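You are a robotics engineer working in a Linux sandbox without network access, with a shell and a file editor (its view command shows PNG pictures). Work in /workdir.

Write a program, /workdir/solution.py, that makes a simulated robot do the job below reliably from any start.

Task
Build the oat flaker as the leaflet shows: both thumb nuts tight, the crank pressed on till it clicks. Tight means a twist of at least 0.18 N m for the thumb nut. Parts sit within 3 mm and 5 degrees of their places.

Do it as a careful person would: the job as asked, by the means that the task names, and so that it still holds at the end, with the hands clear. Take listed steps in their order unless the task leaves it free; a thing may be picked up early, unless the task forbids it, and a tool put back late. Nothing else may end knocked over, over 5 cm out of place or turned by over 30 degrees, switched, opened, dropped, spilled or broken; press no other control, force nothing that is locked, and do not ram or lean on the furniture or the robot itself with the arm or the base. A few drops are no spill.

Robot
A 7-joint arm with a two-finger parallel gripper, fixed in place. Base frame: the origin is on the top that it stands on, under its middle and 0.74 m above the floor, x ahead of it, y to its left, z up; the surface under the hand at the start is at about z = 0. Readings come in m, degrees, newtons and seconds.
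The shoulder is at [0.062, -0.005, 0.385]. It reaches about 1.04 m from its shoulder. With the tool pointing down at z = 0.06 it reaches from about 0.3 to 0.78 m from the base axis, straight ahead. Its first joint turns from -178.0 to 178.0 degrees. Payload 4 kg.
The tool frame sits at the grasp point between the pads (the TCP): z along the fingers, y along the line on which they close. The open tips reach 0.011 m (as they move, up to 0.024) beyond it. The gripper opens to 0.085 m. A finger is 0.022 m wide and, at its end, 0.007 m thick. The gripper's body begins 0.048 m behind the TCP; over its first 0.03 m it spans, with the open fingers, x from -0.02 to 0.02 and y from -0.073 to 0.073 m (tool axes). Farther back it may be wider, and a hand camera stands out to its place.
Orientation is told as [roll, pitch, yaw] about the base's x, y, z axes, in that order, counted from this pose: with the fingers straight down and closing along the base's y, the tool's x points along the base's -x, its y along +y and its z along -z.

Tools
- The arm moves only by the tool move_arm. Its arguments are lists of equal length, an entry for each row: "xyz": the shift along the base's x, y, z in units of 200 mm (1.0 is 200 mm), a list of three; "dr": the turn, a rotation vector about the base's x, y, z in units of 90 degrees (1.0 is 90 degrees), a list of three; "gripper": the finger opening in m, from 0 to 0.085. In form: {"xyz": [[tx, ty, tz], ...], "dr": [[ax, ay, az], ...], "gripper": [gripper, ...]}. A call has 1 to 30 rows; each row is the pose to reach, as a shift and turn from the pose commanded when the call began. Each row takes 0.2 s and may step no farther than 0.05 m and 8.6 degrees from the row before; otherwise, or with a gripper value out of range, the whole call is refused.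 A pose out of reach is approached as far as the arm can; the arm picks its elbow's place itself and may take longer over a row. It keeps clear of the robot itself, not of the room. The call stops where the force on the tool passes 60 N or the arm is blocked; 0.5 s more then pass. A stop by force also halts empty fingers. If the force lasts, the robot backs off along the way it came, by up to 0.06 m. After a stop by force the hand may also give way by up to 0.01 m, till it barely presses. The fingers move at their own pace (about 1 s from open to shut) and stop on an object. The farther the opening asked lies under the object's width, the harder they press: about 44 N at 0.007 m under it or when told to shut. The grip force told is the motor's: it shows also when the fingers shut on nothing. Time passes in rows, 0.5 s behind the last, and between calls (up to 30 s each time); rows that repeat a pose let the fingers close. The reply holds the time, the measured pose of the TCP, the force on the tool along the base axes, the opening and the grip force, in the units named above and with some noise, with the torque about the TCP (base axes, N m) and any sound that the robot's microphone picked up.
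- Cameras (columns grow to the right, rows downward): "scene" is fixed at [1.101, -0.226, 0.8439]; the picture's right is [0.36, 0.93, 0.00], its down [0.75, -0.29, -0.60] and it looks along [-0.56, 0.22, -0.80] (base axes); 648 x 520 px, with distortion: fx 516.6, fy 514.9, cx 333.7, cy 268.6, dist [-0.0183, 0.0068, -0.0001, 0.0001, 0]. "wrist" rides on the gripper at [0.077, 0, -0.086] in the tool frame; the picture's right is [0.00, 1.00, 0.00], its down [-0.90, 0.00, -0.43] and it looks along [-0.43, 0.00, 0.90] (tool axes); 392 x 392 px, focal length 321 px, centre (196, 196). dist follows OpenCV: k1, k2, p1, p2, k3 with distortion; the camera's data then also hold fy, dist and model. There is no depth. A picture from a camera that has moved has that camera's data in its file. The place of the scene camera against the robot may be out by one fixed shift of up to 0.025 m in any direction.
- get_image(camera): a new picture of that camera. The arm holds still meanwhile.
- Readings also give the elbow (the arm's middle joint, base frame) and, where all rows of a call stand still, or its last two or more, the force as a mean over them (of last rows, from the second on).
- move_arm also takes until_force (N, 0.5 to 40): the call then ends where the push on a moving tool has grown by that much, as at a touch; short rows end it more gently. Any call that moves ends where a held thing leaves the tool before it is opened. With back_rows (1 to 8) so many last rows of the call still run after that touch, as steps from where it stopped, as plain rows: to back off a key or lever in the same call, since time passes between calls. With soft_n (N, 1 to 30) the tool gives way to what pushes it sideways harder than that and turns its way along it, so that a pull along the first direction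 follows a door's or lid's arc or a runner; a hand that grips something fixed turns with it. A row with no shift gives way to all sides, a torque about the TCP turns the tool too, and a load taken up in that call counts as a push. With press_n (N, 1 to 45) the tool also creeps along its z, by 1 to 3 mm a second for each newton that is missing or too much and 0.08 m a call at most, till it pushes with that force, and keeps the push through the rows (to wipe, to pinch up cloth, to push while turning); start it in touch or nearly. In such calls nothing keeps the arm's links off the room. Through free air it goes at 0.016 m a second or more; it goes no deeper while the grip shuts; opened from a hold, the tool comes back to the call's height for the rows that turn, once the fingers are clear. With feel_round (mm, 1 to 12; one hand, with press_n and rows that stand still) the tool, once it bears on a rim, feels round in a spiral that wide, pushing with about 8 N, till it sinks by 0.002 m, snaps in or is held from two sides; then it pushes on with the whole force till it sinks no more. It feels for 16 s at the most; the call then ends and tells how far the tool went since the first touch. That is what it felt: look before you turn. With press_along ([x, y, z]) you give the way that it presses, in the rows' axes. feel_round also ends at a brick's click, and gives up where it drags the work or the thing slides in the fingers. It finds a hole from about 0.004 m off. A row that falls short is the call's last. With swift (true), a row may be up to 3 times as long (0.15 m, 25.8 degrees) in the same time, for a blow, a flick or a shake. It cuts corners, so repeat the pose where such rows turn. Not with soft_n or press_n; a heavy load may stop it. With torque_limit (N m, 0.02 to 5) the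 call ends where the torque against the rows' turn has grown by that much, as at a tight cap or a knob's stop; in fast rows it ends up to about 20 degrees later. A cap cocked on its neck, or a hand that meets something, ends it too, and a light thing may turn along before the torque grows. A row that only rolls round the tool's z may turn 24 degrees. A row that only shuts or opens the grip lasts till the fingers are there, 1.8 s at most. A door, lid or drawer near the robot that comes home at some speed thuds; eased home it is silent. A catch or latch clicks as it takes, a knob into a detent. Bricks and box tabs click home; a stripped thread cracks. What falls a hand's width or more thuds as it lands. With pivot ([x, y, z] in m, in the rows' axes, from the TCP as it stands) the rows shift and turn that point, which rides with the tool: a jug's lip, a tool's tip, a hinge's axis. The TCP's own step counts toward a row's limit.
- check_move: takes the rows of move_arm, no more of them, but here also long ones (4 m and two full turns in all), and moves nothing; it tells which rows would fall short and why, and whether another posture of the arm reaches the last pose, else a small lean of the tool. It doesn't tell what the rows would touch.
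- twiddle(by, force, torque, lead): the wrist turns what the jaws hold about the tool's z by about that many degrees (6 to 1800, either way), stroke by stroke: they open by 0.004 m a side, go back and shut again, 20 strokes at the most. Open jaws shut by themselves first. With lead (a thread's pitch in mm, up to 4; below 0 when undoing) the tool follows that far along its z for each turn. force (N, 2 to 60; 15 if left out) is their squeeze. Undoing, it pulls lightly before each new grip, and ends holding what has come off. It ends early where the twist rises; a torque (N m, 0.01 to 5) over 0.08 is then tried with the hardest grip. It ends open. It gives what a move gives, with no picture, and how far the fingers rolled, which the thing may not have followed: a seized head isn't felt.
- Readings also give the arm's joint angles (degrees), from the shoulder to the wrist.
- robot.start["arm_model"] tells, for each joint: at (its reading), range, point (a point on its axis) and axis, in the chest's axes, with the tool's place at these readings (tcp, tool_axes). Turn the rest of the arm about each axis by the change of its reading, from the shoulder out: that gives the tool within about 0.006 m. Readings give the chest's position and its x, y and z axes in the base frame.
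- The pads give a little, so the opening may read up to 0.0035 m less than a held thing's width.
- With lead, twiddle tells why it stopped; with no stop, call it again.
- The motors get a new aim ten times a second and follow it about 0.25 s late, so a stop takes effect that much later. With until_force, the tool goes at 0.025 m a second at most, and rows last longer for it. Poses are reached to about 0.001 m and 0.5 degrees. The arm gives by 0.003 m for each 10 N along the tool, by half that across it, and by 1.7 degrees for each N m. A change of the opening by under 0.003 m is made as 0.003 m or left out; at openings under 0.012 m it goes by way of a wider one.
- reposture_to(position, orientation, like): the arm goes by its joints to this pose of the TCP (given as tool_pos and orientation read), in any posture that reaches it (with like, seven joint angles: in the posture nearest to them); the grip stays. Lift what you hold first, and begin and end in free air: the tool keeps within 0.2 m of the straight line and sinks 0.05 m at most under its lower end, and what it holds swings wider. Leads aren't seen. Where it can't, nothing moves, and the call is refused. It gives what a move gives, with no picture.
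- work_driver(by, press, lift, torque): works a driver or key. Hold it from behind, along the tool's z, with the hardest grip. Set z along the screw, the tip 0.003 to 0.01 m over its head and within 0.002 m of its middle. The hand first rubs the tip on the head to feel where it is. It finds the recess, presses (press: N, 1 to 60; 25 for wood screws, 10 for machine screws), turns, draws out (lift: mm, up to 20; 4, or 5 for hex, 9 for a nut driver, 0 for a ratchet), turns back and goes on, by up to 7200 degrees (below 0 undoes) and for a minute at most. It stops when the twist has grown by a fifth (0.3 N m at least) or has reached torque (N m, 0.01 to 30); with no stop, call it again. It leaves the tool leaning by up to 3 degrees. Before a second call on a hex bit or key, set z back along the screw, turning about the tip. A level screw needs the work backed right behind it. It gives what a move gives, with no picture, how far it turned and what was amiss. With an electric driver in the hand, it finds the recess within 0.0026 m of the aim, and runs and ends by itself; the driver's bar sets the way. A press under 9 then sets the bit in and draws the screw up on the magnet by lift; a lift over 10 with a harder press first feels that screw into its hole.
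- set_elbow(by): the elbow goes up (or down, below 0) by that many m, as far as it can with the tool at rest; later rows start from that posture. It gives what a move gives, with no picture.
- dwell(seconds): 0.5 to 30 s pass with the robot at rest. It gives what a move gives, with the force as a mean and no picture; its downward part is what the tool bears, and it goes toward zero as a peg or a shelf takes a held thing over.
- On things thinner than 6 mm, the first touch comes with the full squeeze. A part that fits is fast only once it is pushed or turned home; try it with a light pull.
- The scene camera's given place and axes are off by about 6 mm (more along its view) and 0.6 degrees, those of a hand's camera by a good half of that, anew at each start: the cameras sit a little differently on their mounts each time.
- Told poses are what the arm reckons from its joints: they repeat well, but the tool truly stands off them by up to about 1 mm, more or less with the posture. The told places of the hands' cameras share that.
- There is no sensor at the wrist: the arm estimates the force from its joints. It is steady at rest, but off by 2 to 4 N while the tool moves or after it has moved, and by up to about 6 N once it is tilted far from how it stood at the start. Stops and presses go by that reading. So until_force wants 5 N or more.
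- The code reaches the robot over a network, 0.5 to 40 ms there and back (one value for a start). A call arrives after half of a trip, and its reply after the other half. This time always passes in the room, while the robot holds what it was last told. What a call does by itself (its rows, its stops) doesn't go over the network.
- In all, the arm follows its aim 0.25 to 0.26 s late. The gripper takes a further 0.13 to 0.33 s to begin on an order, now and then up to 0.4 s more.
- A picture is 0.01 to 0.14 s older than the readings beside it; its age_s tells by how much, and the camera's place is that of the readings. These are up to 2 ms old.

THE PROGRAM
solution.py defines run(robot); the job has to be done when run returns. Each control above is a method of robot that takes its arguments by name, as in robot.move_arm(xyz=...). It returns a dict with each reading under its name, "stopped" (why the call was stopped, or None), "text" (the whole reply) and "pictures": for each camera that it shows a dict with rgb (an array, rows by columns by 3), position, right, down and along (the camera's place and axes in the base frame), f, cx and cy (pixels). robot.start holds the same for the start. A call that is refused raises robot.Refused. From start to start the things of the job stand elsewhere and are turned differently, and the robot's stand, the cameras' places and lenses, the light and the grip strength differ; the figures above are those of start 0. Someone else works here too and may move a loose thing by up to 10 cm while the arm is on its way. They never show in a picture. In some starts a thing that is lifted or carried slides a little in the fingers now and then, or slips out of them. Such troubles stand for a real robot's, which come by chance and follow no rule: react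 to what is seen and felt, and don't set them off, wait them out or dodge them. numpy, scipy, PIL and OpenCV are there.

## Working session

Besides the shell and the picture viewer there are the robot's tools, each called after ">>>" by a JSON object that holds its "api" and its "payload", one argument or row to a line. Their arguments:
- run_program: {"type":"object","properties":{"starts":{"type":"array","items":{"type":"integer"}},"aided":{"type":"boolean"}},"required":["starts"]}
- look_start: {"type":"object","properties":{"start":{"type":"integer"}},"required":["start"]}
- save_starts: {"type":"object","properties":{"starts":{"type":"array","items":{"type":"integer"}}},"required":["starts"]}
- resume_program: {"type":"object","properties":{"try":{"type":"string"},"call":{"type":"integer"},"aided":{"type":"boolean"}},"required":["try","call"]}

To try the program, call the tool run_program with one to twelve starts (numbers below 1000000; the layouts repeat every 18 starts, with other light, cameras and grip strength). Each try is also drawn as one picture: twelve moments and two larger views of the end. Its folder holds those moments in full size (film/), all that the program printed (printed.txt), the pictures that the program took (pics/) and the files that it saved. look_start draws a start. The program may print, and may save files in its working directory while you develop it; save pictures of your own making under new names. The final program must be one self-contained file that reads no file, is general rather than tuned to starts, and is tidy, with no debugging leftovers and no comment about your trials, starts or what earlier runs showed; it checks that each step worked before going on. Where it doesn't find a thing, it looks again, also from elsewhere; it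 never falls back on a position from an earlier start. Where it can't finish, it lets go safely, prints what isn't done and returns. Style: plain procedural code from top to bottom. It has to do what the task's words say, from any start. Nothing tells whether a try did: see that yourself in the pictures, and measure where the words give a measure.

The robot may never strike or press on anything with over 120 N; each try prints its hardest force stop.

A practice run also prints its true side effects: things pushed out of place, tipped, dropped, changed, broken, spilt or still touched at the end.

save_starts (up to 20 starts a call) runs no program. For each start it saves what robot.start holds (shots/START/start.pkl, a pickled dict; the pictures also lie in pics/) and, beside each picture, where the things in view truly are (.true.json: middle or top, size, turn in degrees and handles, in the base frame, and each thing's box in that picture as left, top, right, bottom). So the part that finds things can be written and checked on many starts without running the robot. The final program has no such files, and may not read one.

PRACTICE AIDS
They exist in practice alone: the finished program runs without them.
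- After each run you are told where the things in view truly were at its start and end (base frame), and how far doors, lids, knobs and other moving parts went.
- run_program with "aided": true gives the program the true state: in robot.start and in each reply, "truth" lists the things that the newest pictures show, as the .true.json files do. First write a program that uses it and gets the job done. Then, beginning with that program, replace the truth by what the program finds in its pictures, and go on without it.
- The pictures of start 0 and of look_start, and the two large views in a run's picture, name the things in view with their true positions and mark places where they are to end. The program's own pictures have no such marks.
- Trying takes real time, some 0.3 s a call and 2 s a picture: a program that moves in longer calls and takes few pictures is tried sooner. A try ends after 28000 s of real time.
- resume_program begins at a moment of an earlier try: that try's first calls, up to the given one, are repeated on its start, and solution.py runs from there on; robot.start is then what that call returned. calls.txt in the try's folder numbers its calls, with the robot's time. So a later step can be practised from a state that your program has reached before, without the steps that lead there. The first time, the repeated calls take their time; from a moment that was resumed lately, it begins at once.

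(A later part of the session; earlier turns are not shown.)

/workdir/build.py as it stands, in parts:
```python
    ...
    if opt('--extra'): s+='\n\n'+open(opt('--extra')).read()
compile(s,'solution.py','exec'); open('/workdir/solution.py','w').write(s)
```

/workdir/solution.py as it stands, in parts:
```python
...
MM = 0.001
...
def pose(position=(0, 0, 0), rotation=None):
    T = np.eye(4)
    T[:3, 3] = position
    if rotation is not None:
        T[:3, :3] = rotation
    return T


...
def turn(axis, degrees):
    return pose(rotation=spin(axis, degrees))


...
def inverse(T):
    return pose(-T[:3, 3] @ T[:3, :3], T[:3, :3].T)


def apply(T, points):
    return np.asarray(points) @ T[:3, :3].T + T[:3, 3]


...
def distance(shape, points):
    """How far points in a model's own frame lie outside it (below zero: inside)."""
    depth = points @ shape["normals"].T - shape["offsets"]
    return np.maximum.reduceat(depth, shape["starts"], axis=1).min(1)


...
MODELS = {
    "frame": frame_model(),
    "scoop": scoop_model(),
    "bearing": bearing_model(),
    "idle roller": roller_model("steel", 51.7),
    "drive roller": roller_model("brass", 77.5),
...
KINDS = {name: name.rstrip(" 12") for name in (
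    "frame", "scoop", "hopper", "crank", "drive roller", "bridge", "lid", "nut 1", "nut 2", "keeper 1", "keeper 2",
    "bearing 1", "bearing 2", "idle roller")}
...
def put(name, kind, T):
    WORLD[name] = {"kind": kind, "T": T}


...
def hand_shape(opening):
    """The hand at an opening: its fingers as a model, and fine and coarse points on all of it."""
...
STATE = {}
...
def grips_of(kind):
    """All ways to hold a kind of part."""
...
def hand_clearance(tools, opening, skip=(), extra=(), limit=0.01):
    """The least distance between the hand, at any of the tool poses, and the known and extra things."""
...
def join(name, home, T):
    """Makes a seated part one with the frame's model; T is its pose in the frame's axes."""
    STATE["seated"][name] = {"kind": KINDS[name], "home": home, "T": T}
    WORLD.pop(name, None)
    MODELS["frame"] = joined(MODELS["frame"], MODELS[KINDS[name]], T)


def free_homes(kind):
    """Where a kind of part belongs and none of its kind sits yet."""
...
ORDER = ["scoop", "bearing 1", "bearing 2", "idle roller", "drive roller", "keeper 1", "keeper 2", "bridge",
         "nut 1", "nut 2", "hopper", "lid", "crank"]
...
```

```bash
cd /workdir && cat > t51.py <<'E'
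import sys; sys.path.insert(0,'tmp')
import importlib.util,numpy as np
spec=importlib.util.spec_from_file_location('S','solution.py'); S=importlib.util.module_from_spec(spec); spec.loader.exec_module(S)
globals().update({k:v for k,v in vars(S).items() if not k.startswith('__')})
STATE.update(seated={},failed=[]); put('frame','frame',pose())
for n in ORDER[:-1]:
    h=free_homes(KINDS[n])[0]; join(n,h,h)
g=grips_of('crank'); home=free_homes('crank')[0]
for i,G in enumerate(g['G']):
    if abs(G[2,2])>0.05 or G[1,2]>0 or G[2,1]<0: continue
    row=[hand_clearance(home@pose(-2.3*MM*X)@turn(X,a)@G,0.02)/MM for a in (90,75,60,105,120,-90,-75)]
    own=distance(hand_shape(0.023)['whole'],apply(inverse(G),MODELS['crank']['skin'])).min()/MM
    arm=distance(hand_shape(0.034)['whole'],apply(inverse(G),MODELS['crank']['skin'])).min()/MM
    print(i,np.round(1e3*G[:3,3],1),np.round(G[:3,2],2),'cost %.1f'%g['cost'][i],'centre',np.round(1e3*g['centre'][i],1),'own %.1f %.1f'%(own,arm),np.round(row,1))
E
python t51.py
```

```text
474 [-5.3 16.1 -0. ] [ 0.5  -0.87  0.  ] cost 1.7 centre [ 2.2 -0.  19.8] own 1.0 1.0 [-11.7 -11.7 -11.7 -10.8 -10.5 -17.2 -17.7]
475 [-7.  15.1 -0. ] [ 0.5  -0.87  0.  ] cost 1.8 centre [ 4.2 -0.  19.8] own 1.4 3.0 [-11.6 -11.5 -11.7 -11.7 -10.9 -17.8 -17.6]
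476 [-6.5 18.3 -0. ] [ 0.5  -0.87  0.  ] cost 2.3 centre [ 0.   0.  21.1] own 1.3 2.2 [-11.3 -11.4 -11.4 -11.1 -11.5 -17.9 -17.7]
477 [-4.8 19.3 -0. ] [ 0.5  -0.87  0.  ] cost 2.3 centre [-2.   0.  21.1] own 0.9 0.9 [-11.5 -11.7 -11.5 -11.5 -11.6 -16.4 -16.6]
478 [-8.3 17.3 -0. ] [ 0.5  -0.87  0.  ] cost 2.3 centre [ 2.   0.  21.1] own 1.4 3.0 [-11.6 -11.4 -11.6 -11.6 -11.4 -17.5 -18. ]
479 [-0.8 17.9 -0. ] [ 0.26 -0.97  0.  ] cost 1.6 centre [ 3.4  0.  19.5] own 1.4 1.8 [ -4.6  -5.2  -5.1  -4.6  -4.7 -10.7 -10.3]
480 [-2.7 17.4 -0. ] [ 0.26 -0.97  0.  ] cost 1.8 centre [ 4.4  0.  19.2] own 1.4 3.8 [ -6.5  -7.2  -5.4  -5.5  -4.6 -10.8 -10.8]
481 [-1.5 20.4 -0. ] [ 0.26 -0.97  0.  ] cost 1.9 centre [ 1.4  0.  21.5] own 1.4 1.8 [ -5.2  -5.8  -5.8  -4.8  -3.6 -10.7 -10.7]
482 [-3.4 19.8 -0. ] [ 0.26 -0.97  0.  ] cost 1.9 centre [ 3.4  0.  21.5] own 1.4 3.8 [ -7.1  -6.8  -5.7  -5.5  -4.9 -10.2 -10.6]
483 [ 1.7 18.4 -0. ] [ 0.12 -0.99  0.  ] cost 1.6 centre [ 3.5  0.  19. ] own 1.4 1.8 [ -4.6  -4.   -5.9  -4.4  -3.9 -10.5 -10.6]
484 [-0.2 18.2 -0. ] [ 0.12 -0.99  0.  ] cost 1.8 centre [ 4.5  0.  18.9] own 1.4 2.9 [ -4.9  -4.   -5.5  -4.2  -3.9 -10.8 -10.6]
485 [ 1.4 20.9 -0. ] [ 0.12 -0.99  0.  ] cost 1.6 centre [ 3.5 -0.  21.5] own 1.4 1.8 [ -3.9  -4.7  -5.9  -4.1  -3.8 -10.2 -10.3]
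486 [-0.6 20.7 -0. ] [ 0.12 -0.99  0.  ] cost 1.8 centre [ 4.5  0.  21.4] own 1.4 3.8 [ -3.9  -4.9  -5.5  -4.3  -3.8 -10.7 -10.7]
487 [ 4.  18.6 -0. ] [ 0. -1.  0.] cost 1.6 centre [ 3.5  0.  18.6] own 1.4 1.7 [-3.1 -2.9 -4.8 -4.  -2.3 -7.6 -7.6]
488 [ 2.  18.6 -0. ] [ 0. -1.  0.] cost 1.8 centre [ 4.5  0.  18.6] own 1.4 3.7 [-4.7 -4.5 -5.8 -4.  -3.9 -9.6 -9.6]
489 [ 4.  21.1 -0. ] [ 0. -1.  0.] cost 1.6 centre [ 3.5  0.  21.1] own 1.4 1.7 [-4.3 -4.  -4.6 -2.3 -2.3 -7.6 -7.6]
490 [ 2.  21.1 -0. ] [ 0. -1.  0.] cost 1.8 centre [ 4.5  0.  21.1] own 1.4 3.7 [-4.3 -4.5 -4.6 -3.4 -3.8 -9.6 -9.6]
491 [ 4.3 18.7 -0. ] [-0.12 -0.99  0.  ] cost 1.8 centre [ 4.5  0.  18.3] own 1.4 2.9 [-4.3 -2.7 -3.3 -2.1 -2.8 -7.2 -7.5]
492 [ 4.6 21.2 -0. ] [-0.12 -0.99  0.  ] cost 1.8 centre [ 4.5 -0.  20.8] own 1.4 2.9 [-3.2 -3.9 -4.  -2.4 -2.6 -7.6 -7.6]
493 [ 6.9 18.5 -0. ] [-0.26 -0.97  0.  ] cost 1.8 centre [ 4.4  0.  17.9] own 1.4 1.7 [-2.  -1.5 -3.7 -0.9 -1.7 -6.4 -7.5]
494 [ 7.5 20.9 -0. ] [-0.26 -0.97  0.  ] cost 1.8 centre [ 4.4  0.  20.4] own 1.4 1.7 [-1.1 -0.7 -2.2 -1.  -1.5 -6.2 -7.2]
495 [-8.3 16.1 -0. ] [ 0.5  -0.87  0.  ] cost 2.0 centre [ 3.5 -0.  20.6] own 1.4 3.6 [-11.7 -11.7 -11.7 -10.8 -10.9 -17.2 -17.7]
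496 [-6.6 17.1 -0. ] [ 0.5  -0.87  0.  ] cost 2.0 centre [ 1.5 -0.  20.6] own 1.4 1.6 [-11.5 -11.4 -11.7 -11.7 -11.3 -17.3 -18. ]
497 [-10.   15.1  -0. ] [ 0.5  -0.87  0.  ] cost 2.1 centre [ 5.5 -0.  20.6] own 1.4 5.6 [-11.6 -11.5 -11.7 -11.7 -10.9 -17.8 -17.6]
498 [-3.8 17.9 -0. ] [ 0.26 -0.97  0.  ] cost 1.9 centre [ 4.8  0.  19.9] own 1.4 4.7 [ -7.6  -8.2  -6.4  -6.5  -5.4 -10.4 -10.8]
499 [-1.9 18.5 -0. ] [ 0.26 -0.97  0.  ] cost 1.7 centre [ 3.8  0.  20.1] own 1.4 2.7 [ -5.6  -6.3  -5.5  -4.9  -4.3 -10.8 -10.8]
500 [-5.7 17.4 -0. ] [ 0.26 -0.97  0.  ] cost 2.1 centre [ 5.9  0.  19.6] own 1.4 4.8 [ -9.5  -9.2  -8.3  -7.9  -5.8 -10.8 -10.8]
501 [-4.5 20.4 -0. ] [ 0.26 -0.97  0.  ] cost 2.4 centre [ 2.9  0.  21.9] own 1.4 4.7 [ -7.2  -7.4  -6.5  -6.   -5.5 -10.6 -10.6]
502 [-2.5 20.9 -0. ] [ 0.26 -0.97  0.  ] cost 2.3 centre [ 0.9  0.  21.9] own 1.4 2.7 [ -6.1  -6.   -5.6  -4.7  -4.1 -10.6 -10.6]
503 [-6.4 19.8 -0. ] [ 0.26 -0.97  0.  ] cost 2.4 centre [ 4.9  0.  21.9] own 1.4 6.7 [ -9.1  -8.3  -8.5  -8.   -6.  -10.7 -10.6]
504 [-1.3 18.4 -0. ] [ 0.12 -0.99  0.  ] cost 1.9 centre [ 5.   0.  19.2] own 1.4 3.9 [ -4.6  -4.   -5.5  -4.7  -3.9 -10.7 -10.7]
505 [ 0.7 18.7 -0. ] [ 0.12 -0.99  0.  ] cost 1.7 centre [ 4.   0.  19.3] own 1.4 2.8 [ -4.8  -3.9  -5.9  -4.7  -3.7 -10.4 -10.6]
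506 [-3.2 18.2 -0. ] [ 0.12 -0.99  0.  ] cost 2.1 centre [ 6.   0.  19.1] own 1.4 5.9 [ -4.9  -4.   -5.8  -4.9  -4.3 -10.8 -10.8]
507 [-1.6 20.9 -0. ] [ 0.12 -0.99  0.  ] cost 1.9 centre [ 5.  -0.  21.7] own 1.4 4.8 [ -4.2  -4.7  -5.7  -4.2  -3.9 -10.5 -10.5]
508 [ 0.4 21.2 -0. ] [ 0.12 -0.99  0.  ] cost 1.7 centre [ 4.  -0.  21.8] own 1.4 2.8 [ -3.9  -4.4  -5.7  -4.   -4.  -10.6 -10.6]
509 [-3.6 20.7 -0. ] [ 0.12 -0.99  0.  ] cost 2.1 centre [ 6.   0.  21.6] own 1.4 5.9 [ -4.1  -4.9  -5.5  -4.7  -4.3 -10.7 -10.7]
510 [ 1.  18.6 -0. ] [ 0. -1.  0.] cost 1.9 centre [ 5.   0.  18.6] own 1.4 4.7 [ -4.7  -4.8  -5.8  -4.   -3.9 -10.6 -10.6]
511 [ 3.  18.6 -0. ] [ 0. -1.  0.] cost 1.7 centre [ 4.   0.  18.6] own 1.4 2.7 [-4.1 -3.7 -5.8 -4.  -3.3 -8.6 -8.6]
512 [-1.  18.6 -0. ] [ 0. -1.  0.] cost 2.1 centre [ 6.   0.  18.6] own 1.4 6.7 [-4.7 -5.1 -5.8 -4.  -3.9 -9.  -9. ]
513 [ 1.  21.1 -0. ] [ 0. -1.  0.] cost 1.9 centre [ 5.   0.  21.1] own 1.4 4.7 [ -4.3  -4.5  -4.6  -3.4  -3.8 -10.6 -10.6]
514 [ 3.  21.1 -0. ] [ 0. -1.  0.] cost 1.7 centre [ 4.   0.  21.1] own 1.4 2.7 [-4.3 -4.3 -4.6 -3.3 -3.3 -8.6 -8.6]
515 [-1.  21.1 -0. ] [ 0. -1.  0.] cost 2.1 centre [ 6.   0.  21.1] own 1.4 6.7 [-4.7 -4.4 -4.6 -3.4 -3.8 -9.  -9. ]
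516 [ 3.3 18.4 -0. ] [-0.12 -0.99  0.  ] cost 1.9 centre [ 5.  0. 18.] own 1.4 3.9 [-4.6 -3.3 -3.6 -3.1 -3.1 -6.9 -7.6]
517 [ 5.2 18.2 -0. ] [-0.12 -0.99  0.  ] cost 1.7 centre [ 4.   0.  17.8] own 1.4 1.9 [-4.8 -2.2 -2.5 -2.1 -1.9 -6.9 -7.5]
518 [ 1.3 18.7 -0. ] [-0.12 -0.99  0.  ] cost 2.1 centre [ 6.   0.  18.1] own 1.4 5.9 [-4.3 -4.1 -4.7 -3.8 -3.8 -8.8 -8.8]
519 [ 3.6 20.9 -0. ] [-0.12 -0.99  0.  ] cost 1.9 centre [ 5.  -0.  20.5] own 1.4 3.9 [-3.4 -3.6 -3.8 -2.2 -3.5 -7.6 -7.6]
520 [ 5.6 20.7 -0. ] [-0.12 -0.99  0.  ] cost 1.7 centre [ 4.   0.  20.3] own 1.4 1.9 [-3.6 -3.4 -3.6 -1.6 -1.9 -7.4 -7.5]
521 [ 1.6 21.2 -0. ] [-0.12 -0.99  0.  ] cost 2.1 centre [ 6.  -0.  20.6] own 1.4 5.9 [-3.9 -3.9 -4.  -2.5 -3.8 -8.5 -8.5]
522 [ 5.8 17.9 -0. ] [-0.26 -0.97  0.  ] cost 1.9 centre [ 4.8  0.  17.3] own 1.4 2.6 [-3.  -2.6 -3.3 -0.9 -2.  -7.2 -7.3]
523 [ 3.9 18.5 -0. ] [-0.26 -0.97  0.  ] cost 2.1 centre [ 5.9  0.  17.5] own 1.4 4.6 [-3.5 -3.5 -3.7 -2.4 -3.8 -7.3 -7.5]
524 [ 6.5 20.4 -0. ] [-0.26 -0.97  0.  ] cost 1.9 centre [ 4.8  0.  19.8] own 1.4 2.6 [-1.6 -1.7 -2.6 -1.4 -2.1 -7.2 -7.6]
525 [ 4.5 20.9 -0. ] [-0.26 -0.97  0.  ] cost 2.1 centre [ 5.9  0.  20. ] own 1.4 4.6 [-1.8 -3.3 -3.3 -3.3 -3.9 -7.5 -7.3]
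526 [ 8.6 17.1 -0. ] [-0.5  -0.87  0.  ] cost 2.1 centre [ 5.5 -0.  16.6] own 1.4 1.6 [-2.6 -2.3 -2.6 -2.3 -2.6 -2.3 -2.6]
527 [ 9.8 19.3 -0. ] [-0.5  -0.87  0.  ] cost 2.1 centre [ 5.5  0.  19.1] own 1.4 1.6 [-1.3 -1.3 -1.5 -1.3 -1.5 -0.1 -1.3]
```

```bash
cd /workdir; cat > tmp/probe.py <<'E'
import numpy as np
def run(robot):
    a=np.radians(134); x=np.array([np.cos(a),np.sin(a),0]); y=np.array([-x[1],x[0],0]); z=np.array([0,0,1.]); A=np.c_[x,y,z]
    o=np.array([0.538,-0.084,0.014])
    def show(tag,r): print(tag,'tcp',np.round(1e3*(np.array(r['tool_pos'])-o)@A,1),str(r.get('stopped'))[:40],r.get('heard'),r['width'],end=' ')
    def truth():
        r=robot.get_image(camera='wrist')
        print([(np.round(1e3*(np.array(t['centre'])-o)@A,1).tolist(),t.get('tilt')) for t in r['truth'] if t['name'] in ('crank handle','drive roller')])
    def go(tag,v,n,g):
        r=robot.move_arm(xyz=[(v*(k+1)/n/0.2).tolist() for k in range(n)],dr=[[0,0,0]]*n,gripper=[g]*n); show(tag,r); truth()
    show('start',robot.start); truth()
    go('out',x*0.001,1,0)
    go('open',0*x,1,0.034)
    go('wait',0*x,5,0.034)
    back=0.5*x+0.866*z
    for k in range(5): go('back',back*0.01,1,0.034)
    go('wait',0*x,10,0.034)
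E
cp tmp/probe.py solution.py
```

```text
(no output)
```

>>> {"api": "resume_program", "payload": {
  "try": "030_start118",
  "call": 620,
  "aided": true
}}

```text
start 118: the program ran to its end; ended at 1441 s after 19 calls; force stops 0; side effects: flaker lid on the floor; picture: runs/033_start118/film.png
truly, at the start (base frame, m): flaker frame middle [0.538, -0.084, 0.076], turned 134.0 degrees; flake scoop middle [0.811, -0.363, 0.032], turned 134.0 degrees; bearing bar middle [0.444, -0.179, 0.025], turned 121.0 degrees; keeper bar middle [0.682, -0.191, 0.02], turned 134.0 degrees; bearing bar middle [0.375, 0.21, 0.025], turned 80.0 degrees; keeper bar middle [0.332, -0.01, 0.02], turned -35.0 degrees; drive roller middle [0.337, 0.122, 0.029], turned 44.0 degrees; idle roller middle [0.727, -0.284, 0.029], turned 44.0 degrees; bridge plate middle [0.609, -0.273, 0.026], turned 134.0 degrees; hopper middle [0.401, -0.132, 0.047], turned -144.0 degrees; hopper lid middle [0.271, 0.053, 0.03], turned 167.0 degrees; thumb nut middle [0.597, -0.012, 0.021], turned -70.0 degrees; thumb nut middle [0.552, 0.062, 0.013], turned 137.0 degrees; crank handle middle [0.226, 0.131, 0.024], turned -136.0 degrees; flaker board middle [0.52, -0.102, 0.011], turned 134.0 degrees; flaker leaflet middle [0.348, -0.319, 0.133], turned 136.0 degrees
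truly, at the end (base frame, m): flaker frame middle [0.538, -0.084, 0.076], turned 134.0 degrees; flake scoop middle [0.549, -0.075, 0.048], turned 134.0 degrees; bearing bar middle [0.568, -0.115, 0.095], turned -46.0 degrees; keeper bar middle [0.509, -0.053, 0.112], turned 134.0 degrees; bearing bar middle [0.509, -0.055, 0.095], turned 134.0 degrees; keeper bar middle [0.568, -0.115, 0.112], turned 134.0 degrees; drive roller middle [0.541, -0.066, 0.101], turned 44.0 degrees; idle roller middle [0.527, -0.096, 0.101], turned 44.0 degrees; bridge plate middle [0.539, -0.085, 0.122], turned 134.0 degrees; hopper middle [0.539, -0.086, 0.151], turned -138.0 degrees; thumb nut middle [0.509, -0.054, 0.133], turned -148.0 degrees; thumb nut middle [0.567, -0.115, 0.133], turned -19.0 degrees; crank handle middle [0.506, 0.072, 0.024], turned -1.0 degrees; flaker board middle [0.52, -0.102, 0.011], turned 134.0 degrees; flaker leaflet middle [0.348, -0.319, 0.133], turned 136.0 degrees
start tcp [ 71.1 -15.6 107.5] None None 0.0201 [([10.9, -14.7, 87.0], 90), ([88.9, 10.0, 88.0], 90)]
out tcp [ 71.1 -15.7 107.4] None None 0.0201 [([10.9, -14.7, 87.0], 90), ([88.9, 10.0, 88.0], 90)]
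open tcp [ 71.1 -15.9 107.2] None None 0.0334 [([10.9, -14.7, 87.0], 90), ([134.4, -85.3, 10.0], 91)]
wait tcp [ 71.2 -15.8 107.2] None None 0.0334 [([10.9, -14.7, 87.0], 90), ([134.4, -85.3, 10.0], 90)]
back tcp [ 74.6 -15.9 116.8] None None 0.0334 [([10.9, -14.7, 87.0], 90), ([134.4, -85.3, 10.0], 90)]
back tcp [ 79.8 -15.5 125.4] None None 0.0334 [([10.9, -14.7, 87.0], 90), ([134.4, -85.3, 10.0], 90)]
back tcp [ 84.9 -15.9 133.9] None None 0.0338 [([10.9, -14.7, 87.0], 90), ([134.4, -85.3, 10.0], 90)]
back tcp [ 90.4 -15.5 142.3] None None 0.0334 [([10.9, -14.7, 87.0], 90), ([134.4, -85.3, 10.0], 90)]
back tcp [ 94.3 -15.3 151.5] None None 0.0334 [([10.9, -14.7, 87.0], 90), ([134.4, -85.3, 10.0], 90)]
wait tcp [ 94.4 -15.4 151.2] None None 0.0334 [([10.9, -14.7, 87.0], 90), ([134.4, -85.3, 10.0], 90)]
```

```bash
cd /workdir && cp tmp/final_030.py solution.py; for f in runs/02[3-9]*/log.txt runs/031*/log.txt; do grep -q "'snap'" $f && awk -v f=${f:5:12} '/INSTALL crank/{on=1} on&&/bring_to_seat True/{b=1;n=0} on&&b&&/feel left/{n++} /snap/{print f, (b? "push " n+1 : "work_in"); exit} /press_on/{b=0}' $f; done | awk '{print $2,$3}' | sort | uniq -c; grep -h -B14 'push_home False' runs/029_start75/log.txt | grep -v 'frame\|grip' | cut -c1-150 | head -24; grep -h 'INSTALL crank' -A16 runs/029_start7[357]/log.txt runs/029_start8[25]/log.txt | grep 'grip q\|take\|feel left' | cut -c1-120 | head -40
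```

```text
     14 push 1
      1 push 2
     27 work_in 
1576s #673    feel left 2.5 F [-2.7 3.5 -0.9]
1576s #673   bring_to_seat True
1576s #674    move_arm stopped: stopped in row 5: the force on the tool changed by as much as  F [-1.0, 3.3, -0.5] w 0.0199 {}
1577s #674    feel left 8.9 F [-1.0 3.3 -0.5]
1577s #675    move_arm stopped: stopped in row 7: the force on the tool changed by as much as  F [0.0, 5.0, -0.9] w 0.0199 {}
1579s #675    feel left 9.1 F [0.0 5.0 -0.9]
1580s #677    move_arm stopped: stopped in row 5: the force on the tool changed by as much as  F [0.5, 3.6, 0.7] w 0.0199 {}
1582s #677    feel left 5.3 F [0.5 3.6 0.7]
1582s #678   press_on True
1585s #680   let_go None
1590s #683    feel left 1.2 F [2.1 2.1 -0.3]
1594s #684    feel left 0.9 F [-0.5 6.7 0.9]
1595s #685    feel left 0.8 F [-0.6 6.7 0.8]
1597s #687   push_home False
--
1670s #722    feel left 1.7 F [-0.6 5.5 -2.5]
1670s #722   bring_to_seat True
1670s #723    move_arm stopped: stopped in row 5: the force on the tool changed by as much as  F [1.0, 4.6, -2.7] w 0.0192 {}
1672s #723    feel left 9.1 F [1.0 4.6 -2.7]
1672s #724    move_arm stopped: stopped in row 6: the force on the tool changed by as much as  F [-0.3, 4.0, -1.9] w 0.0192 {}
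1674s #724    feel left 8.9 F [-0.3 4.0 -1.9]
1675s #726    move_arm stopped: stopped in row 5: the force on the tool changed by as much as  F [1.3, 2.7, -0.7] w 0.0192 {}
1677s #726    feel left 3.8 F [1.3 2.7 -0.7]
1678s #727   press_on True
1164s #466    feel left 0.4 F [-0.8 -0.2 0.8]
1165s #467    feel left 0.6 F [-1.0 -0.3 0.3]
1168s #470    grip q=0.83 turn[0.0 0.0 0.0] shift[0.4 -0.2 -0.0] ERR[-1.4 1.7 0.5] tilt 90/90
1168s #470   take crank True w 0.0201 F 32.9
1171s #472    grip q=0.76 turn[0.0 0.0 0.0] shift[0.0 -0.2 -0.0] ERR[-1.0 1.2 0.4] tilt 90/90
1175s #475    feel left 0.6 F [-0.4 1.2 1.3]
1196s #486    feel left 0.9 F [1.7 -0.2 0.6]
1197s #487    feel left 0.8 F [-0.3 -0.3 1.2]
1505s #633    feel left 1.0 F [2.7 3.8 1.6]
1506s #634    feel left 1.3 F [1.1 2.9 0.7]
1509s #637    grip q=0.81 turn[-0.0 -0.0 0.1] shift[1.8 -0.1 -0.0] ERR[-0.2 0.3 0.1] tilt 90/90
1509s #637   take crank True w 0.0199 F 41.9
1526s #643    grip q=0.81 turn[0.0 0.0 0.0] shift[-0.2 -0.1 0.0] ERR[-1.4 1.0 0.2] tilt 90/90
1530s #646    feel left 1.0 F [2.5 3.5 -0.2]
1553s #657    feel left 0.6 F [2.1 2.7 0.9]
1554s #658    feel left 0.4 F [2.3 3.0 0.2]
1609s #620    feel left 1.0 F [-1.0 0.0 0.6]
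1610s #621    feel left 1.6 F [-0.6 -0.7 0.8]
1613s #624    grip q=0.77 turn[0.0 0.0 0.0] shift[0.2 0.0 0.0] ERR[1.5 -0.7 0.0] tilt 90/90
1613s #624   take crank True w 0.0201 F 39.6
1471s #626    feel left 0.8 F [-2.1 0.0 -0.2]
1472s #627    feel left 0.9 F [-1.8 -1.5 0.4]
1474s #630    grip q=0.62 turn[-0.0 0.0 -0.0] shift[-1.0 -0.0 0.0] ERR[-0.9 1.1 -0.1] tilt 90/90
1474s #630   take crank True w 0.0199 F 31.9
1480s #633    grip q=0.71 turn[-0.0 0.0 0.0] shift[-0.2 0.0 0.0] ERR[-1.0 0.4 0.1] tilt 90/90
1484s #636    feel left 0.2 F [-1.4 -1.1 -0.4]
1484s #637    grip q=0.68 turn[-0.0 0.0 0.0] shift[0.0 0.0 0.0] ERR[-0.0 0.5 -0.0] tilt 90/90
1488s #640    feel left 0.6 F [-2.5 -0.8 -3.3]
1490s #641    feel left 8.6 F [-1.0 -0.9 -1.6]
1394s #591    feel left 0.7 F [1.3 -0.2 1.1]
1394s #592    feel left 0.4 F [1.2 -0.5 2.1]
1397s #595    grip q=0.57 turn[0.0 0.0 -0.0] shift[0.1 -0.0 -0.0] ERR[-0.5 0.5 0.1] tilt 90/90
1397s #595   take crank True w 0.0199 F 36.9
1407s #598    grip q=0.61 turn[-0.0 0.0 0.0] shift[-0.0 -0.0 -0.0] ERR[-1.2 0.2 0.7] tilt 90/90
1410s #601    feel left 0.4 F [1.9 -0.2 1.3]
1410s #602    grip q=0.67 turn[-0.0 0.0 0.0] shift[-0.0 -0.0 -0.0] ERR[-1.0 0.2 0.1] tilt 90/90
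1414s #604    feel left 0.4 F [-0.3 -0.3 0.1]
1415s #605    feel left 8.4 F [-0.6 2.1 -0.4]
```

```bash
cd /workdir && ls && ls src && wc -l src/* && cmp solution.py tmp/final_030.py && echo same
```

```text
both.sh
build.py
dev.py
dev_collect.py
dev_log.py
e1.py
e2.py
e3.py
e4.py
e5.py
e6.py
e7.py
e8.py
ed.py
kin.py
lg.sh
lib0.py
measure.py
mk.sh
mkgrips.py
mkset.py
p1.py
p2.py
p3.py
p4.py
p50.py
p51.py
p52.py
p53.py
p54.py
p55.py
p56.py
p57.py
p58.py
pics
runs
scan.sh
shots
solution.py
src
start0
t1.py
t10.py
t11.py
t12.py
t13.py
t14.py
t15.py
t16.py
t17.py
t18.py
t19.py
t2.py
t20.py
t21.py
t22.py
t23.py
t24.py
t25.py
t26.py
t27.py
t28.py
t29.py
t3.py
t30.py
t31.py
t32.py
t33.py
t34.py
t34b.py
t35.py
t36.py
t37.py
t38.py
t39.py
t4.py
t40.py
t41.py
t42.py
t43.py
t44.py
t45.py
t46.py
t47.py
t48.py
t49.py
t5.py
t50.py
t51.py
t6.py
t7.py
t8.py
t9.py
tile.py
tl.py
tmp
wrap.py
10_geometry.py
20_parts.py
30_arm.py
40_camera.py
50_fit.py
60_search.py
70_grips.py
80_watching.py
85_handling.py
86_nudging.py
87_fastening.py
90_main.py
   221 src/10_geometry.py
   184 src/20_parts.py
   297 src/30_arm.py
   204 src/40_camera.py
   145 src/50_fit.py
   299 src/60_search.py
   323 src/70_grips.py
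   212 src/80_watching.py
   218 src/85_handling.py
   104 src/86_nudging.py
   110 src/87_fastening.py
    84 src/90_main.py
  2401 total
same
025 findings: rolled grips do NOT self-straighten (15deg: stays skewed in pads, 22deg: far finger misses keeper) -> drag far parts nearer instead
025: start 16: frame+board dragged ~20mm during nut 2 (feel_round tipped frame, twiddle off-centre) -> track frame between twiddles, locate_frame after failures, resurvey board when frame moved. start 2: late shove (loaded frame) slid the board -> shove only early. start 10: keeper fell into seat -> check seats when lost over frame
025 more: keeper accepted while still on pin tops (release 5.5+near 2.8) -> go to true seat; restore orientation after feel_round; arm lateral stiffness ~1N/mm; frame has 2mm feet (tilts when 2 feet are off board); see_frame good q>=.62, bad up to .65 -> multi-start; scoop false slide in 025_7 #41; crank grip q low in 025_2 #580,#637
implemented all 025 fixes (no rolls, drags longer, shove heights/repeat, see_frame multi-start, follow_board, work_in straighten, screw_down tracking, lost_at_seat); backup tmp/src_025
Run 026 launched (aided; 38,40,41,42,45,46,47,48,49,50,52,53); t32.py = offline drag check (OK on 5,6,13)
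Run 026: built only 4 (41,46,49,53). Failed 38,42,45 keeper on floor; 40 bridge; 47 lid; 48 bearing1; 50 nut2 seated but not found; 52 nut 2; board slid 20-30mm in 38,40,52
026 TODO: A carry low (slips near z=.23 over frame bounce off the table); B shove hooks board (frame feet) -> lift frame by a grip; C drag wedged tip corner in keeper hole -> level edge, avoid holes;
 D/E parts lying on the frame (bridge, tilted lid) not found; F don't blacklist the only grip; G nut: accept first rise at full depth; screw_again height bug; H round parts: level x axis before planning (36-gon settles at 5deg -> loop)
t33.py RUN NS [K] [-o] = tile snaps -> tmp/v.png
after 026: implemented G, H, D/E wiring in locate, see_grip slide needs q>SURE
implemented A carry(), B steady_frame by grip, C drag level edges; scoop enters from the front (out=93), scoop in which_way_round; judge penalises mid-air; t36.py = why no plan
Run 027 launched (aided; 54,56,57,58,59,60,63,65,66,67,68,70), backup tmp/src_027; t37.py (drag | 0 | 1) offline carry/drag; t17 steady_frame
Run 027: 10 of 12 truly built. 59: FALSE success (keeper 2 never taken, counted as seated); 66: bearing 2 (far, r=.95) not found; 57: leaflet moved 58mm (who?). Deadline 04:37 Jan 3
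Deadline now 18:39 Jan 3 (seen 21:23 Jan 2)
after 027: ground_tones (board+table), unclipping, 'stands out', buried penalty in judge; t42.py 0|1 [runs] = survey regression on 36 recorded runs (11 min; SRC=tmp/src_027 for old)
find_missing (two passes, 12 places); crank approach 2.5mm aside (finger corner landed on its arm). Regression t42: all 36 surveys OK
027_57 was NOT clean: wrist leant on something (up to 169 N!) 4x while going for nut 2; leaflet moved 58mm -> investigate
cause in 57: find_leaflet 81mm off along its length (local optimum)
find_leaflet: dense silhouette search + views of its ends; follow_board also after a bump
Run 029 launched (aided; 72,73,75,77,79,80,82,84,85,87,88,89), backup tmp/src_029; install tries 24. ALWAYS grep logs for 'leant|blocked' (bash scan.sh 029)
Run 029: all 12 built by true end positions, no stops/side effects (nut hidden in 72,73; idle roller in 85 -> check logs)
after 029: withdraw(), operator messages for slips and knocks in note()
```

```bash
cd /workdir && cat src/85_handling.py
```

```text
# ---------------------------------------------------------------- taking and leaving parts

# In mm: how far aside and how high a seated part may seem to be, and how far its seat truly lets it move.
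LEEWAY = {"scoop": (2.3, 3, 2.3), "idle roller": (4, 4.2, (2, 0.3, 0)), "drive roller": (4, 4.2, (2, 0.3, 0)),
          "nut": (3, 3, 0), "hopper": (3.5, 3, 1), "lid": (4, 3, 2), "crank": (5, 3.5, (2, 0, 0))}


def feel(goal, step=2 * MM, limit=7):
    """Moves gently, and stops at a touch; gives the distance that was left."""
    move(goal, step=step, until_force=limit)
    return gap(goal, tool())[0]


def holding():
    """Whether the fingers still stand at the held part's width."""
    return -4.5 * MM < width() - STATE["held"]["width"] < 3 * MM


def held_corners():
    return apply(tool() @ STATE["held"]["grip"], MODELS[STATE["held"]["kind"]]["corners"])


def lift():
    """Raises the held part off what it lay on, and clear of the frame's pins if it was among them."""
    frame, corners = WORLD["frame"]["T"], held_corners()
    if (np.abs(apply(inverse(frame), corners.mean(0))[:2]) > (0.07, 0.06)).any():
        return move(shifted(tool(), 0.04 * Z), step=0.008)
    rise = apply(frame, MODELS["frame"]["corners"])[:, 2].max() + 0.015 - corners[:, 2].min()
    return feel(shifted(tool(), max(rise, 0.03) * frame[:3, 2]), 5 * MM, 12) < 3 * MM


def take(name, plan):
    """Picks a part up; False if it isn't in the hand afterwards."""
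    kind, goal, opening = KINDS[name], plan["take"]["tool"], plan["take"]["opening"]
    back = pose(-BACK_OFF * Z)
    if not travel(goal @ back, opening):
        return False
    before = WORLD[name]["T"]
    T, quality = fit(kind, before, [snap()], (name,), trust((0.3, 0.3, 2), (2, 2, 0.3)) + spin_lock(kind, before))
    if quality < 0.35 or gap(T, before)[0] > 5 * MM:
        return False
    goal = T @ inverse(before) @ goal
    way_down = shifted(goal, -2.5 * MM * T[:3, 0] * (kind == "crank"))  # past the crank's arm
    settle(way_down @ back)
    if feel(way_down, 4 * MM, 8) < 2 * MM:
        if kind == "crank":
            feel(shifted(goal, -MM * T[:3, 0]), MM, 6)
        fingers(0)
        STATE["held"] = {"name": name, "kind": kind, **plan["hold"]}
        STATE["held"]["grip"] = pose(apply(inverse(tool()), goal[:3, 3]) * (1, 0, 1)) @ plan["hold"]["grip"]
        if holding():
            del WORLD[name]
            if lift() and holding() and see_grip(snap()) > 0.4:
                return True
            put(name, kind, T)
            if holding():
                feel(goal, 4 * MM)
        STATE["held"] = None
        fingers(opening)
    move(tool() @ back, step=0.012)
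    return False


def let_go(opening):
    """Opens the fingers and backs away along them."""
    held, STATE["held"] = STATE["held"], None
    put(held["name"], held["kind"], tool() @ held["grip"])
    fingers(opening)
    move(tool() @ pose(-BACK_OFF * Z), step=0.012)


def set_down(stop):
    """Leaves the held part on the board; False if the hand couldn't get there."""
    held = STATE["held"]
    if not travel(shifted(stop["part"] @ inverse(held["grip"]), 0.04 * Z)) or not holding():
        return False
    see_grip(snap())
    goal = stop["part"] @ inverse(held["grip"])
    settle(shifted(goal, 0.012 * Z))
    feel(shifted(goal, -0.5 * MM * Z), 1.5 * MM, 6)
    let_go(stop["opening"])
    return True


def put_aside():
    """Frees the hand: sets down what it still holds, wherever there is room."""
    held = STATE["held"]
    for spot in free_spots(held["name"]):
        stop = holding() and best_stop(held["name"], resting_stops(held["name"], spot), held["index"])
        if stop and set_down(stop):
            return
    if holding():
        feel(shifted(tool(), Z * (BOARD_TOP - held_corners()[:, 2].min())), 4 * MM)
        let_go(min(0.085, held["width"] + 0.012))
    else:
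        STATE["held"], STATE["lost"][held["name"]] = None, tool()[:3, 3]


def work_in(goal, along):
    """Slides the held part to its goal, and feels round for the way wherever it catches; with a nut it always does.

    Feeling round may leave the hand astray, so the part is set straight after it,
    and turned a little if it stays caught."""
    held, stalls = STATE["held"], 0

    def off():
        return (tool() @ held["grip"] - goal)[:3, 3]

    STATE["clicked"] = False
    for near in {"nut": (-3, 2.5, 3.5, 3.5), "crank": (6,) * 4, "keeper": (6,) * 7}.get(held["kind"], (2.8,) * 6):
        feel(shifted(STATE["aim"], (max(-off() @ along, 0) + 0.5 * MM) * along), 3 * MM, 6)
        caught_at = off() @ along
        if not holding() or STATE["clicked"] or caught_at > -near * MM:
            return holding() and (STATE["clicked"] or caught_at < 6 * MM)
        if move(STATE["aim"], rest=2, press_n=9, feel_round=3, press_along=along.tolist()):
            feel(shifted(STATE["aim"], -3 * MM * along), MM, 2)
        if not holding() or STATE["clicked"]:
            return holding()
        see_grip(snap())
        stalls = stalls + 1 if off() @ along < min(caught_at + 2 * MM, -near * MM, -2.5 * MM) else 0
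        aside = off() - (off() @ along) * along
        excess = unit(aside) * max(0, np.linalg.norm(aside) - 2.5 * MM)
        wiggle = spin(along, 1.3 * ((stalls + 1) // 2) * (-1) ** stalls)
        straight = pose(goal[:3, 3] + off() - excess, wiggle @ goal[:3, :3]) @ inverse(held["grip"])
        if gap(straight, tool())[1] > 10:
            return False
        if gap(straight, tool())[0] > MM or gap(straight, tool())[1] > 0.7:
            feel(straight, 2 * MM, 12)
    return False


def carry(goal):
    """Takes the held part to a pose at the frame, low over the board for as long as it can, lest it fall far."""
    middle = apply(STATE["held"]["grip"], MODELS[STATE["held"]["kind"]]["middle"])
    bottom = carried(goal, width())[..., 2].min()
    ways = []
    for a, far, high in itertools.product(range(0, 360, 30), (0, 0.04, 0.08, 0.12, 0.16), (0.04, 0.075)):
        beside = shifted(goal, far * heading(a))
        low = shifted(beside, min(0, high - bottom) * Z)
        at = apply(low, middle)
        cost = np.linalg.norm(at - apply(tool(), middle)) + 1.3 * far + 2 * high + 2 * max(0, off_board(at) + 0.05)
        ways += [(cost, low, beside)] * (far > 0 or a == 0)

    def summit(T):
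        return max(apply(step["goal"], middle)[2] for step in route(T, width()) or [{"goal": pose(Z)}])

    best, tried = (summit(goal), []), 0
    for _, low, beside in sorted(ways, key=lambda way: way[0]):
        if best[0] < 0.115 or tried == 5:
            break
        tools = np.concatenate([line(low, beside), line(beside, goal)])
        if (clearance(carried(low, width()), limit=0.016) > 0.015
                and clearance(carried(tools, width()), limit=0.015) > 0.014):
            q, ok = postures(tools)
            if ok.all() and np.abs(np.diff(q, axis=0)).max() < 0.25 and links_clear(q):
                best, tried = min(best, (summit(low), [low, beside]), key=lambda way: way[0]), tried + 1
    return all(travel(T) for T in best[1] + [goal])


def bring_to_seat(stop):
    """Carries the held part along its seat's path, looking at part and frame on the way."""
    held, seat = STATE["held"], stop["seat"]
    release = inverse(WORLD["frame"]["T"]) @ stop["part"]

    def aim(shift):
        return WORLD["frame"]["T"] @ pose(shift) @ release @ inverse(held["grip"])

    if not carry(aim(seat["shifts"][0])):
        return False
    for count, shift in enumerate(seat["shifts"]):
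        if count and feel(aim(shift), 5 * MM) > 2.5 * MM or not holding():
            return False
        if count < 2:
            view = snap()
            if see_grip(view) < 0.4 or not see_frame([view]):
                return False
            settle(aim(shift))
    return work_in(WORLD["frame"]["T"] @ shifted(release, -seat["spare"] * Z), -unit(seat["path"][-1]))


def back_out(stop):
    """Draws the hand back out of a seat that the part didn't go into."""
    out = unit(stop["seat"]["path"][-1])
    left = (stop["tool"][:3, 3] + stop["seat"]["path"][0] - tool()[:3, 3]) @ out
    if left > 0 and gap(stop["tool"], tool())[0] < 0.15:
        feel(shifted(tool(), left * out), 5 * MM, 20)


def check_seat(name, home):
    """Looks, twice if in doubt, whether a part that was let go sits in its seat, and if so counts it to the frame."""
    kind = KINDS[name]
    aside, high, play = LEEWAY.get(kind, (3.5, 3.5, 0.4))
    for slants in ((35, 50), (20, 40, 55)):
        put(name, kind, WORLD["frame"]["T"] @ home)
        views = views_round(middle_of(name), 0.21, slants, (name,))
        if not (views and see_frame(views)):
            locate_frame()
            continue
        frame = WORLD["frame"]["T"]
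        if kind == "crank":
            guesses = [frame @ home @ pose(out * MM * X) @ turn(X, a)
                       for out in (0, 7) for a in (0, 15, -15, 35, -35, 60, -60, 90, -90)]
        else:
            guesses = [frame @ pose(above * MM * Z) @ home for above in (0, 5, 9, 20, 30, 41)]
        T, quality = max((fit(kind, guess, views, (name,), trust(3, 3) + spin_lock(kind, guess)) for guess in guesses),
                         key=lambda found: found[1] - 0.05 * (gap(found[0], guesses[0])[0] > 3 * MM))
        put(name, kind, T)
        off = difference(inverse(frame) @ T, home)[3:] / MM
        askew = angle(T[:3, 0], frame[:3, 0]) if kind == "crank" else gap(T, frame @ home)[1]
        misfit = max(np.hypot(*off[:2]) / aside, abs(off[2]) / high, askew / (8 if kind in ("nut", "crank") else 4))
        if quality > 0.45 and misfit < 1:
            join(name, home, shifted(home, np.clip(off, -np.array(play), play) * (MM, MM, 0)))
            return True
        if quality > 0.6 and misfit > 1.7:
            break
    return False
```

```bash
cd /workdir && cat src/87_fastening.py src/90_main.py
```

```text
# ---------------------------------------------------------------- the thumb nuts and the crank

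PITCH = 1.25  # mm
THREAD_START = 8.3 * MM  # above a nut's seat


def twist(by, torque):
    """Turns the nut between the fingers; gives how far they rolled with it, and whether the torque was reached."""
    reply = STATE["robot"].twiddle(by=by, force=15, torque=torque, lead=PITCH if by > 0 else -PITCH)
    note(reply)
    STATE["opening"] = max(width(), 0.038)
    if width() < 0.035:
        fingers(0.038)
    why = str(reply.get("stopped"))
    return reply.get("fingers rolled", 0) * ("nothing" not in why), "rose to the torque" in why


def round_nut(home, height, R):
    """The tool pose, turned much like R, whose pads cover a nut that stands so high above its seat."""
    frame = WORLD["frame"]["T"]
    return pose(apply(frame, home[:3, 3] + (height + 3 * MM + tip_reach(0.0254)) * Z),
                aligning(R[:, 2], -frame[:3, 2]) @ R)


def screw_down(name, home, height=THREAD_START):
    """Screws down the nut that is between the fingers, so high on its stud; False if it didn't get tight.

    The strokes may drag the frame along, so the hand is centred on the stud anew between them.
    The last stroke asks for more twist than is needed, and the fingers may slip before they give that much."""
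    STATE["held"] = None

    def strokes(by, torque):
        nonlocal height
        rolled, rose = twist(by, torque)
        height = max(0, height - rolled / 360 * PITCH * MM)
        put(name, "nut", WORLD["frame"]["T"] @ shifted(home, height * Z))
        see_frame([snap()])
        settle(round_nut(home, height, tool()[:3, :3]))
        return rolled, rose

    for by in (120, 360, 600, 600, 600, 540, 360):
        rolled, rose = strokes(by, 0.24)
        if rose or rolled < by / 2:
            break
    down = rose and height < 1.7 * MM
    tight = (rose or rolled > 0) and any(strokes(40, torque)[1] or down for torque in (0.34, 0.26, 0.21, 0.19))
    move(tool() @ pose(-BACK_OFF * Z), step=0.012)
    return tight


def screw_again(name, home):
    """Goes back to a nut that is on its stud but not tight in its seat, eases it and screws it down anew."""
    height = np.clip(apply(inverse(WORLD["frame"]["T"]), WORLD[name]["T"][:3, 3])[2] - home[2, 3], 0, THREAD_START)
    tools = np.array([round_nut(home, height, spin(Z, yaw) @ TOOL_DOWN) for yaw in range(0, 360, 30)])
    q, ok = postures(tools)
    goal = tools[np.argmin(np.abs(q[:, 6]) + 10 * ~ok)]
    if not travel(goal @ pose(-BACK_OFF * Z), 0.042) or feel(goal, 4 * MM, 8) > 2 * MM:
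        return False
    twist(-200, 0.6)
    return screw_down(name, home, height + 200 / 360 * PITCH * MM)


def press_on():
    """Pushes the held crank along the shaft until it clicks; False if it isn't even on the shaft.

    After the click the roller is eased back to the middle of its end play."""
    along = -WORLD["frame"]["T"][:3, 0]
    for push in (7, 11):
        feel(shifted(tool(), 9 * MM * along), 1.5 * MM, push)
        if STATE["clicked"]:
            move(shifted(tool(), -2 * MM * along))
            return True
    here = shifted(tool(), -MM * along)
    move(here)
    borne = feel(shifted(here, -6 * MM * Z), 1.5 * MM, 6) > 2 * MM
    move(here)
    return borne and holding()


def push_home(home):
    """Pushes with the finger tips on the hub of the crank that hangs on the shaft; False if it didn't go home."""
    frame = WORLD["frame"]["T"]
    put("crank", "crank", frame @ home)
    STATE["clicked"] = False
    for yaw, lean in itertools.product((180, 0), (0, 15, 30)):
        R = spin(Y, lean) @ spin(Z, yaw) @ TOOL_DOWN
        goal = frame @ pose(home[:3, 3] + (0.033, 0, -0.007) - tip_reach(0) * R[:, 2], R)
        ready = shifted(goal, 0.028 * frame[:3, 0])
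        if postures([goal, ready])[1].all() and travel(shifted(ready, 0.04 * Z), 0):
            feel(ready, 4 * MM)
            left = feel(shifted(goal, -8 * MM * frame[:3, 0]), 2 * MM, 8)
            if not STATE["clicked"]:
                left = feel(shifted(goal, -8 * MM * frame[:3, 0]), MM, 8)
            move(ready, step=0.012)
            move(shifted(ready, 0.05 * Z))
            return STATE["clicked"] or 2 * MM < left < 9 * MM
    return False


def threaded_on(name):
    """The seat of a nut that is on its stud, or of the crank when it is on the shaft; else None."""
    at = apply(inverse(WORLD["frame"]["T"]), WORLD[name]["T"][:3, 3])
    axis = {"nut": Z, "crank": X}.get(KINDS[name])
    for home in free_homes(KINDS[name]) if axis is not None else ():
        off = at - home[:3, 3]
        if np.linalg.norm(np.cross(off, axis)) < 4 * MM and -7 * MM < off @ axis < 13 * MM:
            return home
    return None


# ---------------------------------------------------------------- the job

ORDER = ["scoop", "bearing 1", "bearing 2", "idle roller", "drive roller", "keeper 1", "keeper 2", "bridge",
         "nut 1", "nut 2", "hopper", "lid", "crank"]


def transfer(name, plan):
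    """Takes a part to a better place on the board, or into its seat; gives the seat if it was made fast there."""
    kind, stop = KINDS[name], plan["leave"]
    if not take(name, plan):
        STATE["failed"].append(plan["take"]["tool"])
        return None
    if stop["seat"] is None:
        if not set_down(stop):
            STATE["failed"].append(stop["tool"])
            put_aside()
        return None
    home = stop["seat"]["home"]
    if kind != "crank":
        home = home @ inverse(stop["seat"]["T"]) @ stop["part"]
    if not bring_to_seat(stop) or kind == "crank" and not press_on():
        STATE["failed"].append(stop["tool"])
        lost_at_seat = not holding() and gap(stop["tool"], tool())[0] < 0.07
        back_out(stop)
        put_aside()
        locate_frame()
        if not lost_at_seat:
            return None
        fast = kind not in ("nut", "crank")
    elif kind == "nut":
        fast = screw_down(name, home)
    else:
        let_go(stop["opening"])
        fast = kind != "crank" or STATE["clicked"] or push_home(home)
    put(name, kind, WORLD["frame"]["T"] @ home)
    if not fast:
        locate_frame()
        put(name, kind, WORLD["frame"]["T"] @ home)
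    return home if fast else None


def install(name):
    """Gets one part from wherever it lies into its seat."""
    for _ in range(24):
        steady_frame()
        follow_board()
        if not locate(name):
            raise Stuck(f"the {KINDS[name]} was not found")
        home = threaded_on(name)
        if home is not None:
            fast = push_home(home) if name == "crank" else screw_again(name, home)
        else:
            plan = plan_for(name)
            if plan is None:
                drag(name)
                continue
            home = transfer(name, plan)
            fast = home is not None
        if fast and check_seat(name, home):
            return
    raise Stuck(f"the {KINDS[name]} could not be brought into its seat")


def withdraw():
    """Takes the hand up, well clear of everything, and back to where it began."""
    feel(shifted(tool(), 0.05 * Z), 5 * MM)
    travel(up_high(tool()))
    travel(STATE["parked"])


def run(robot):
    connect(robot)
    try:
        take_stock()
        for name in ORDER:
            install(name)
        print("The oat flaker is built.")
    except (Stuck, robot.Refused) as reason:
        print(f"Stopped: {reason}. Not fitted:", ", ".join(name for name in ORDER if name not in STATE["seated"]))
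        if STATE["held"]:
            put_aside()
    withdraw()
```

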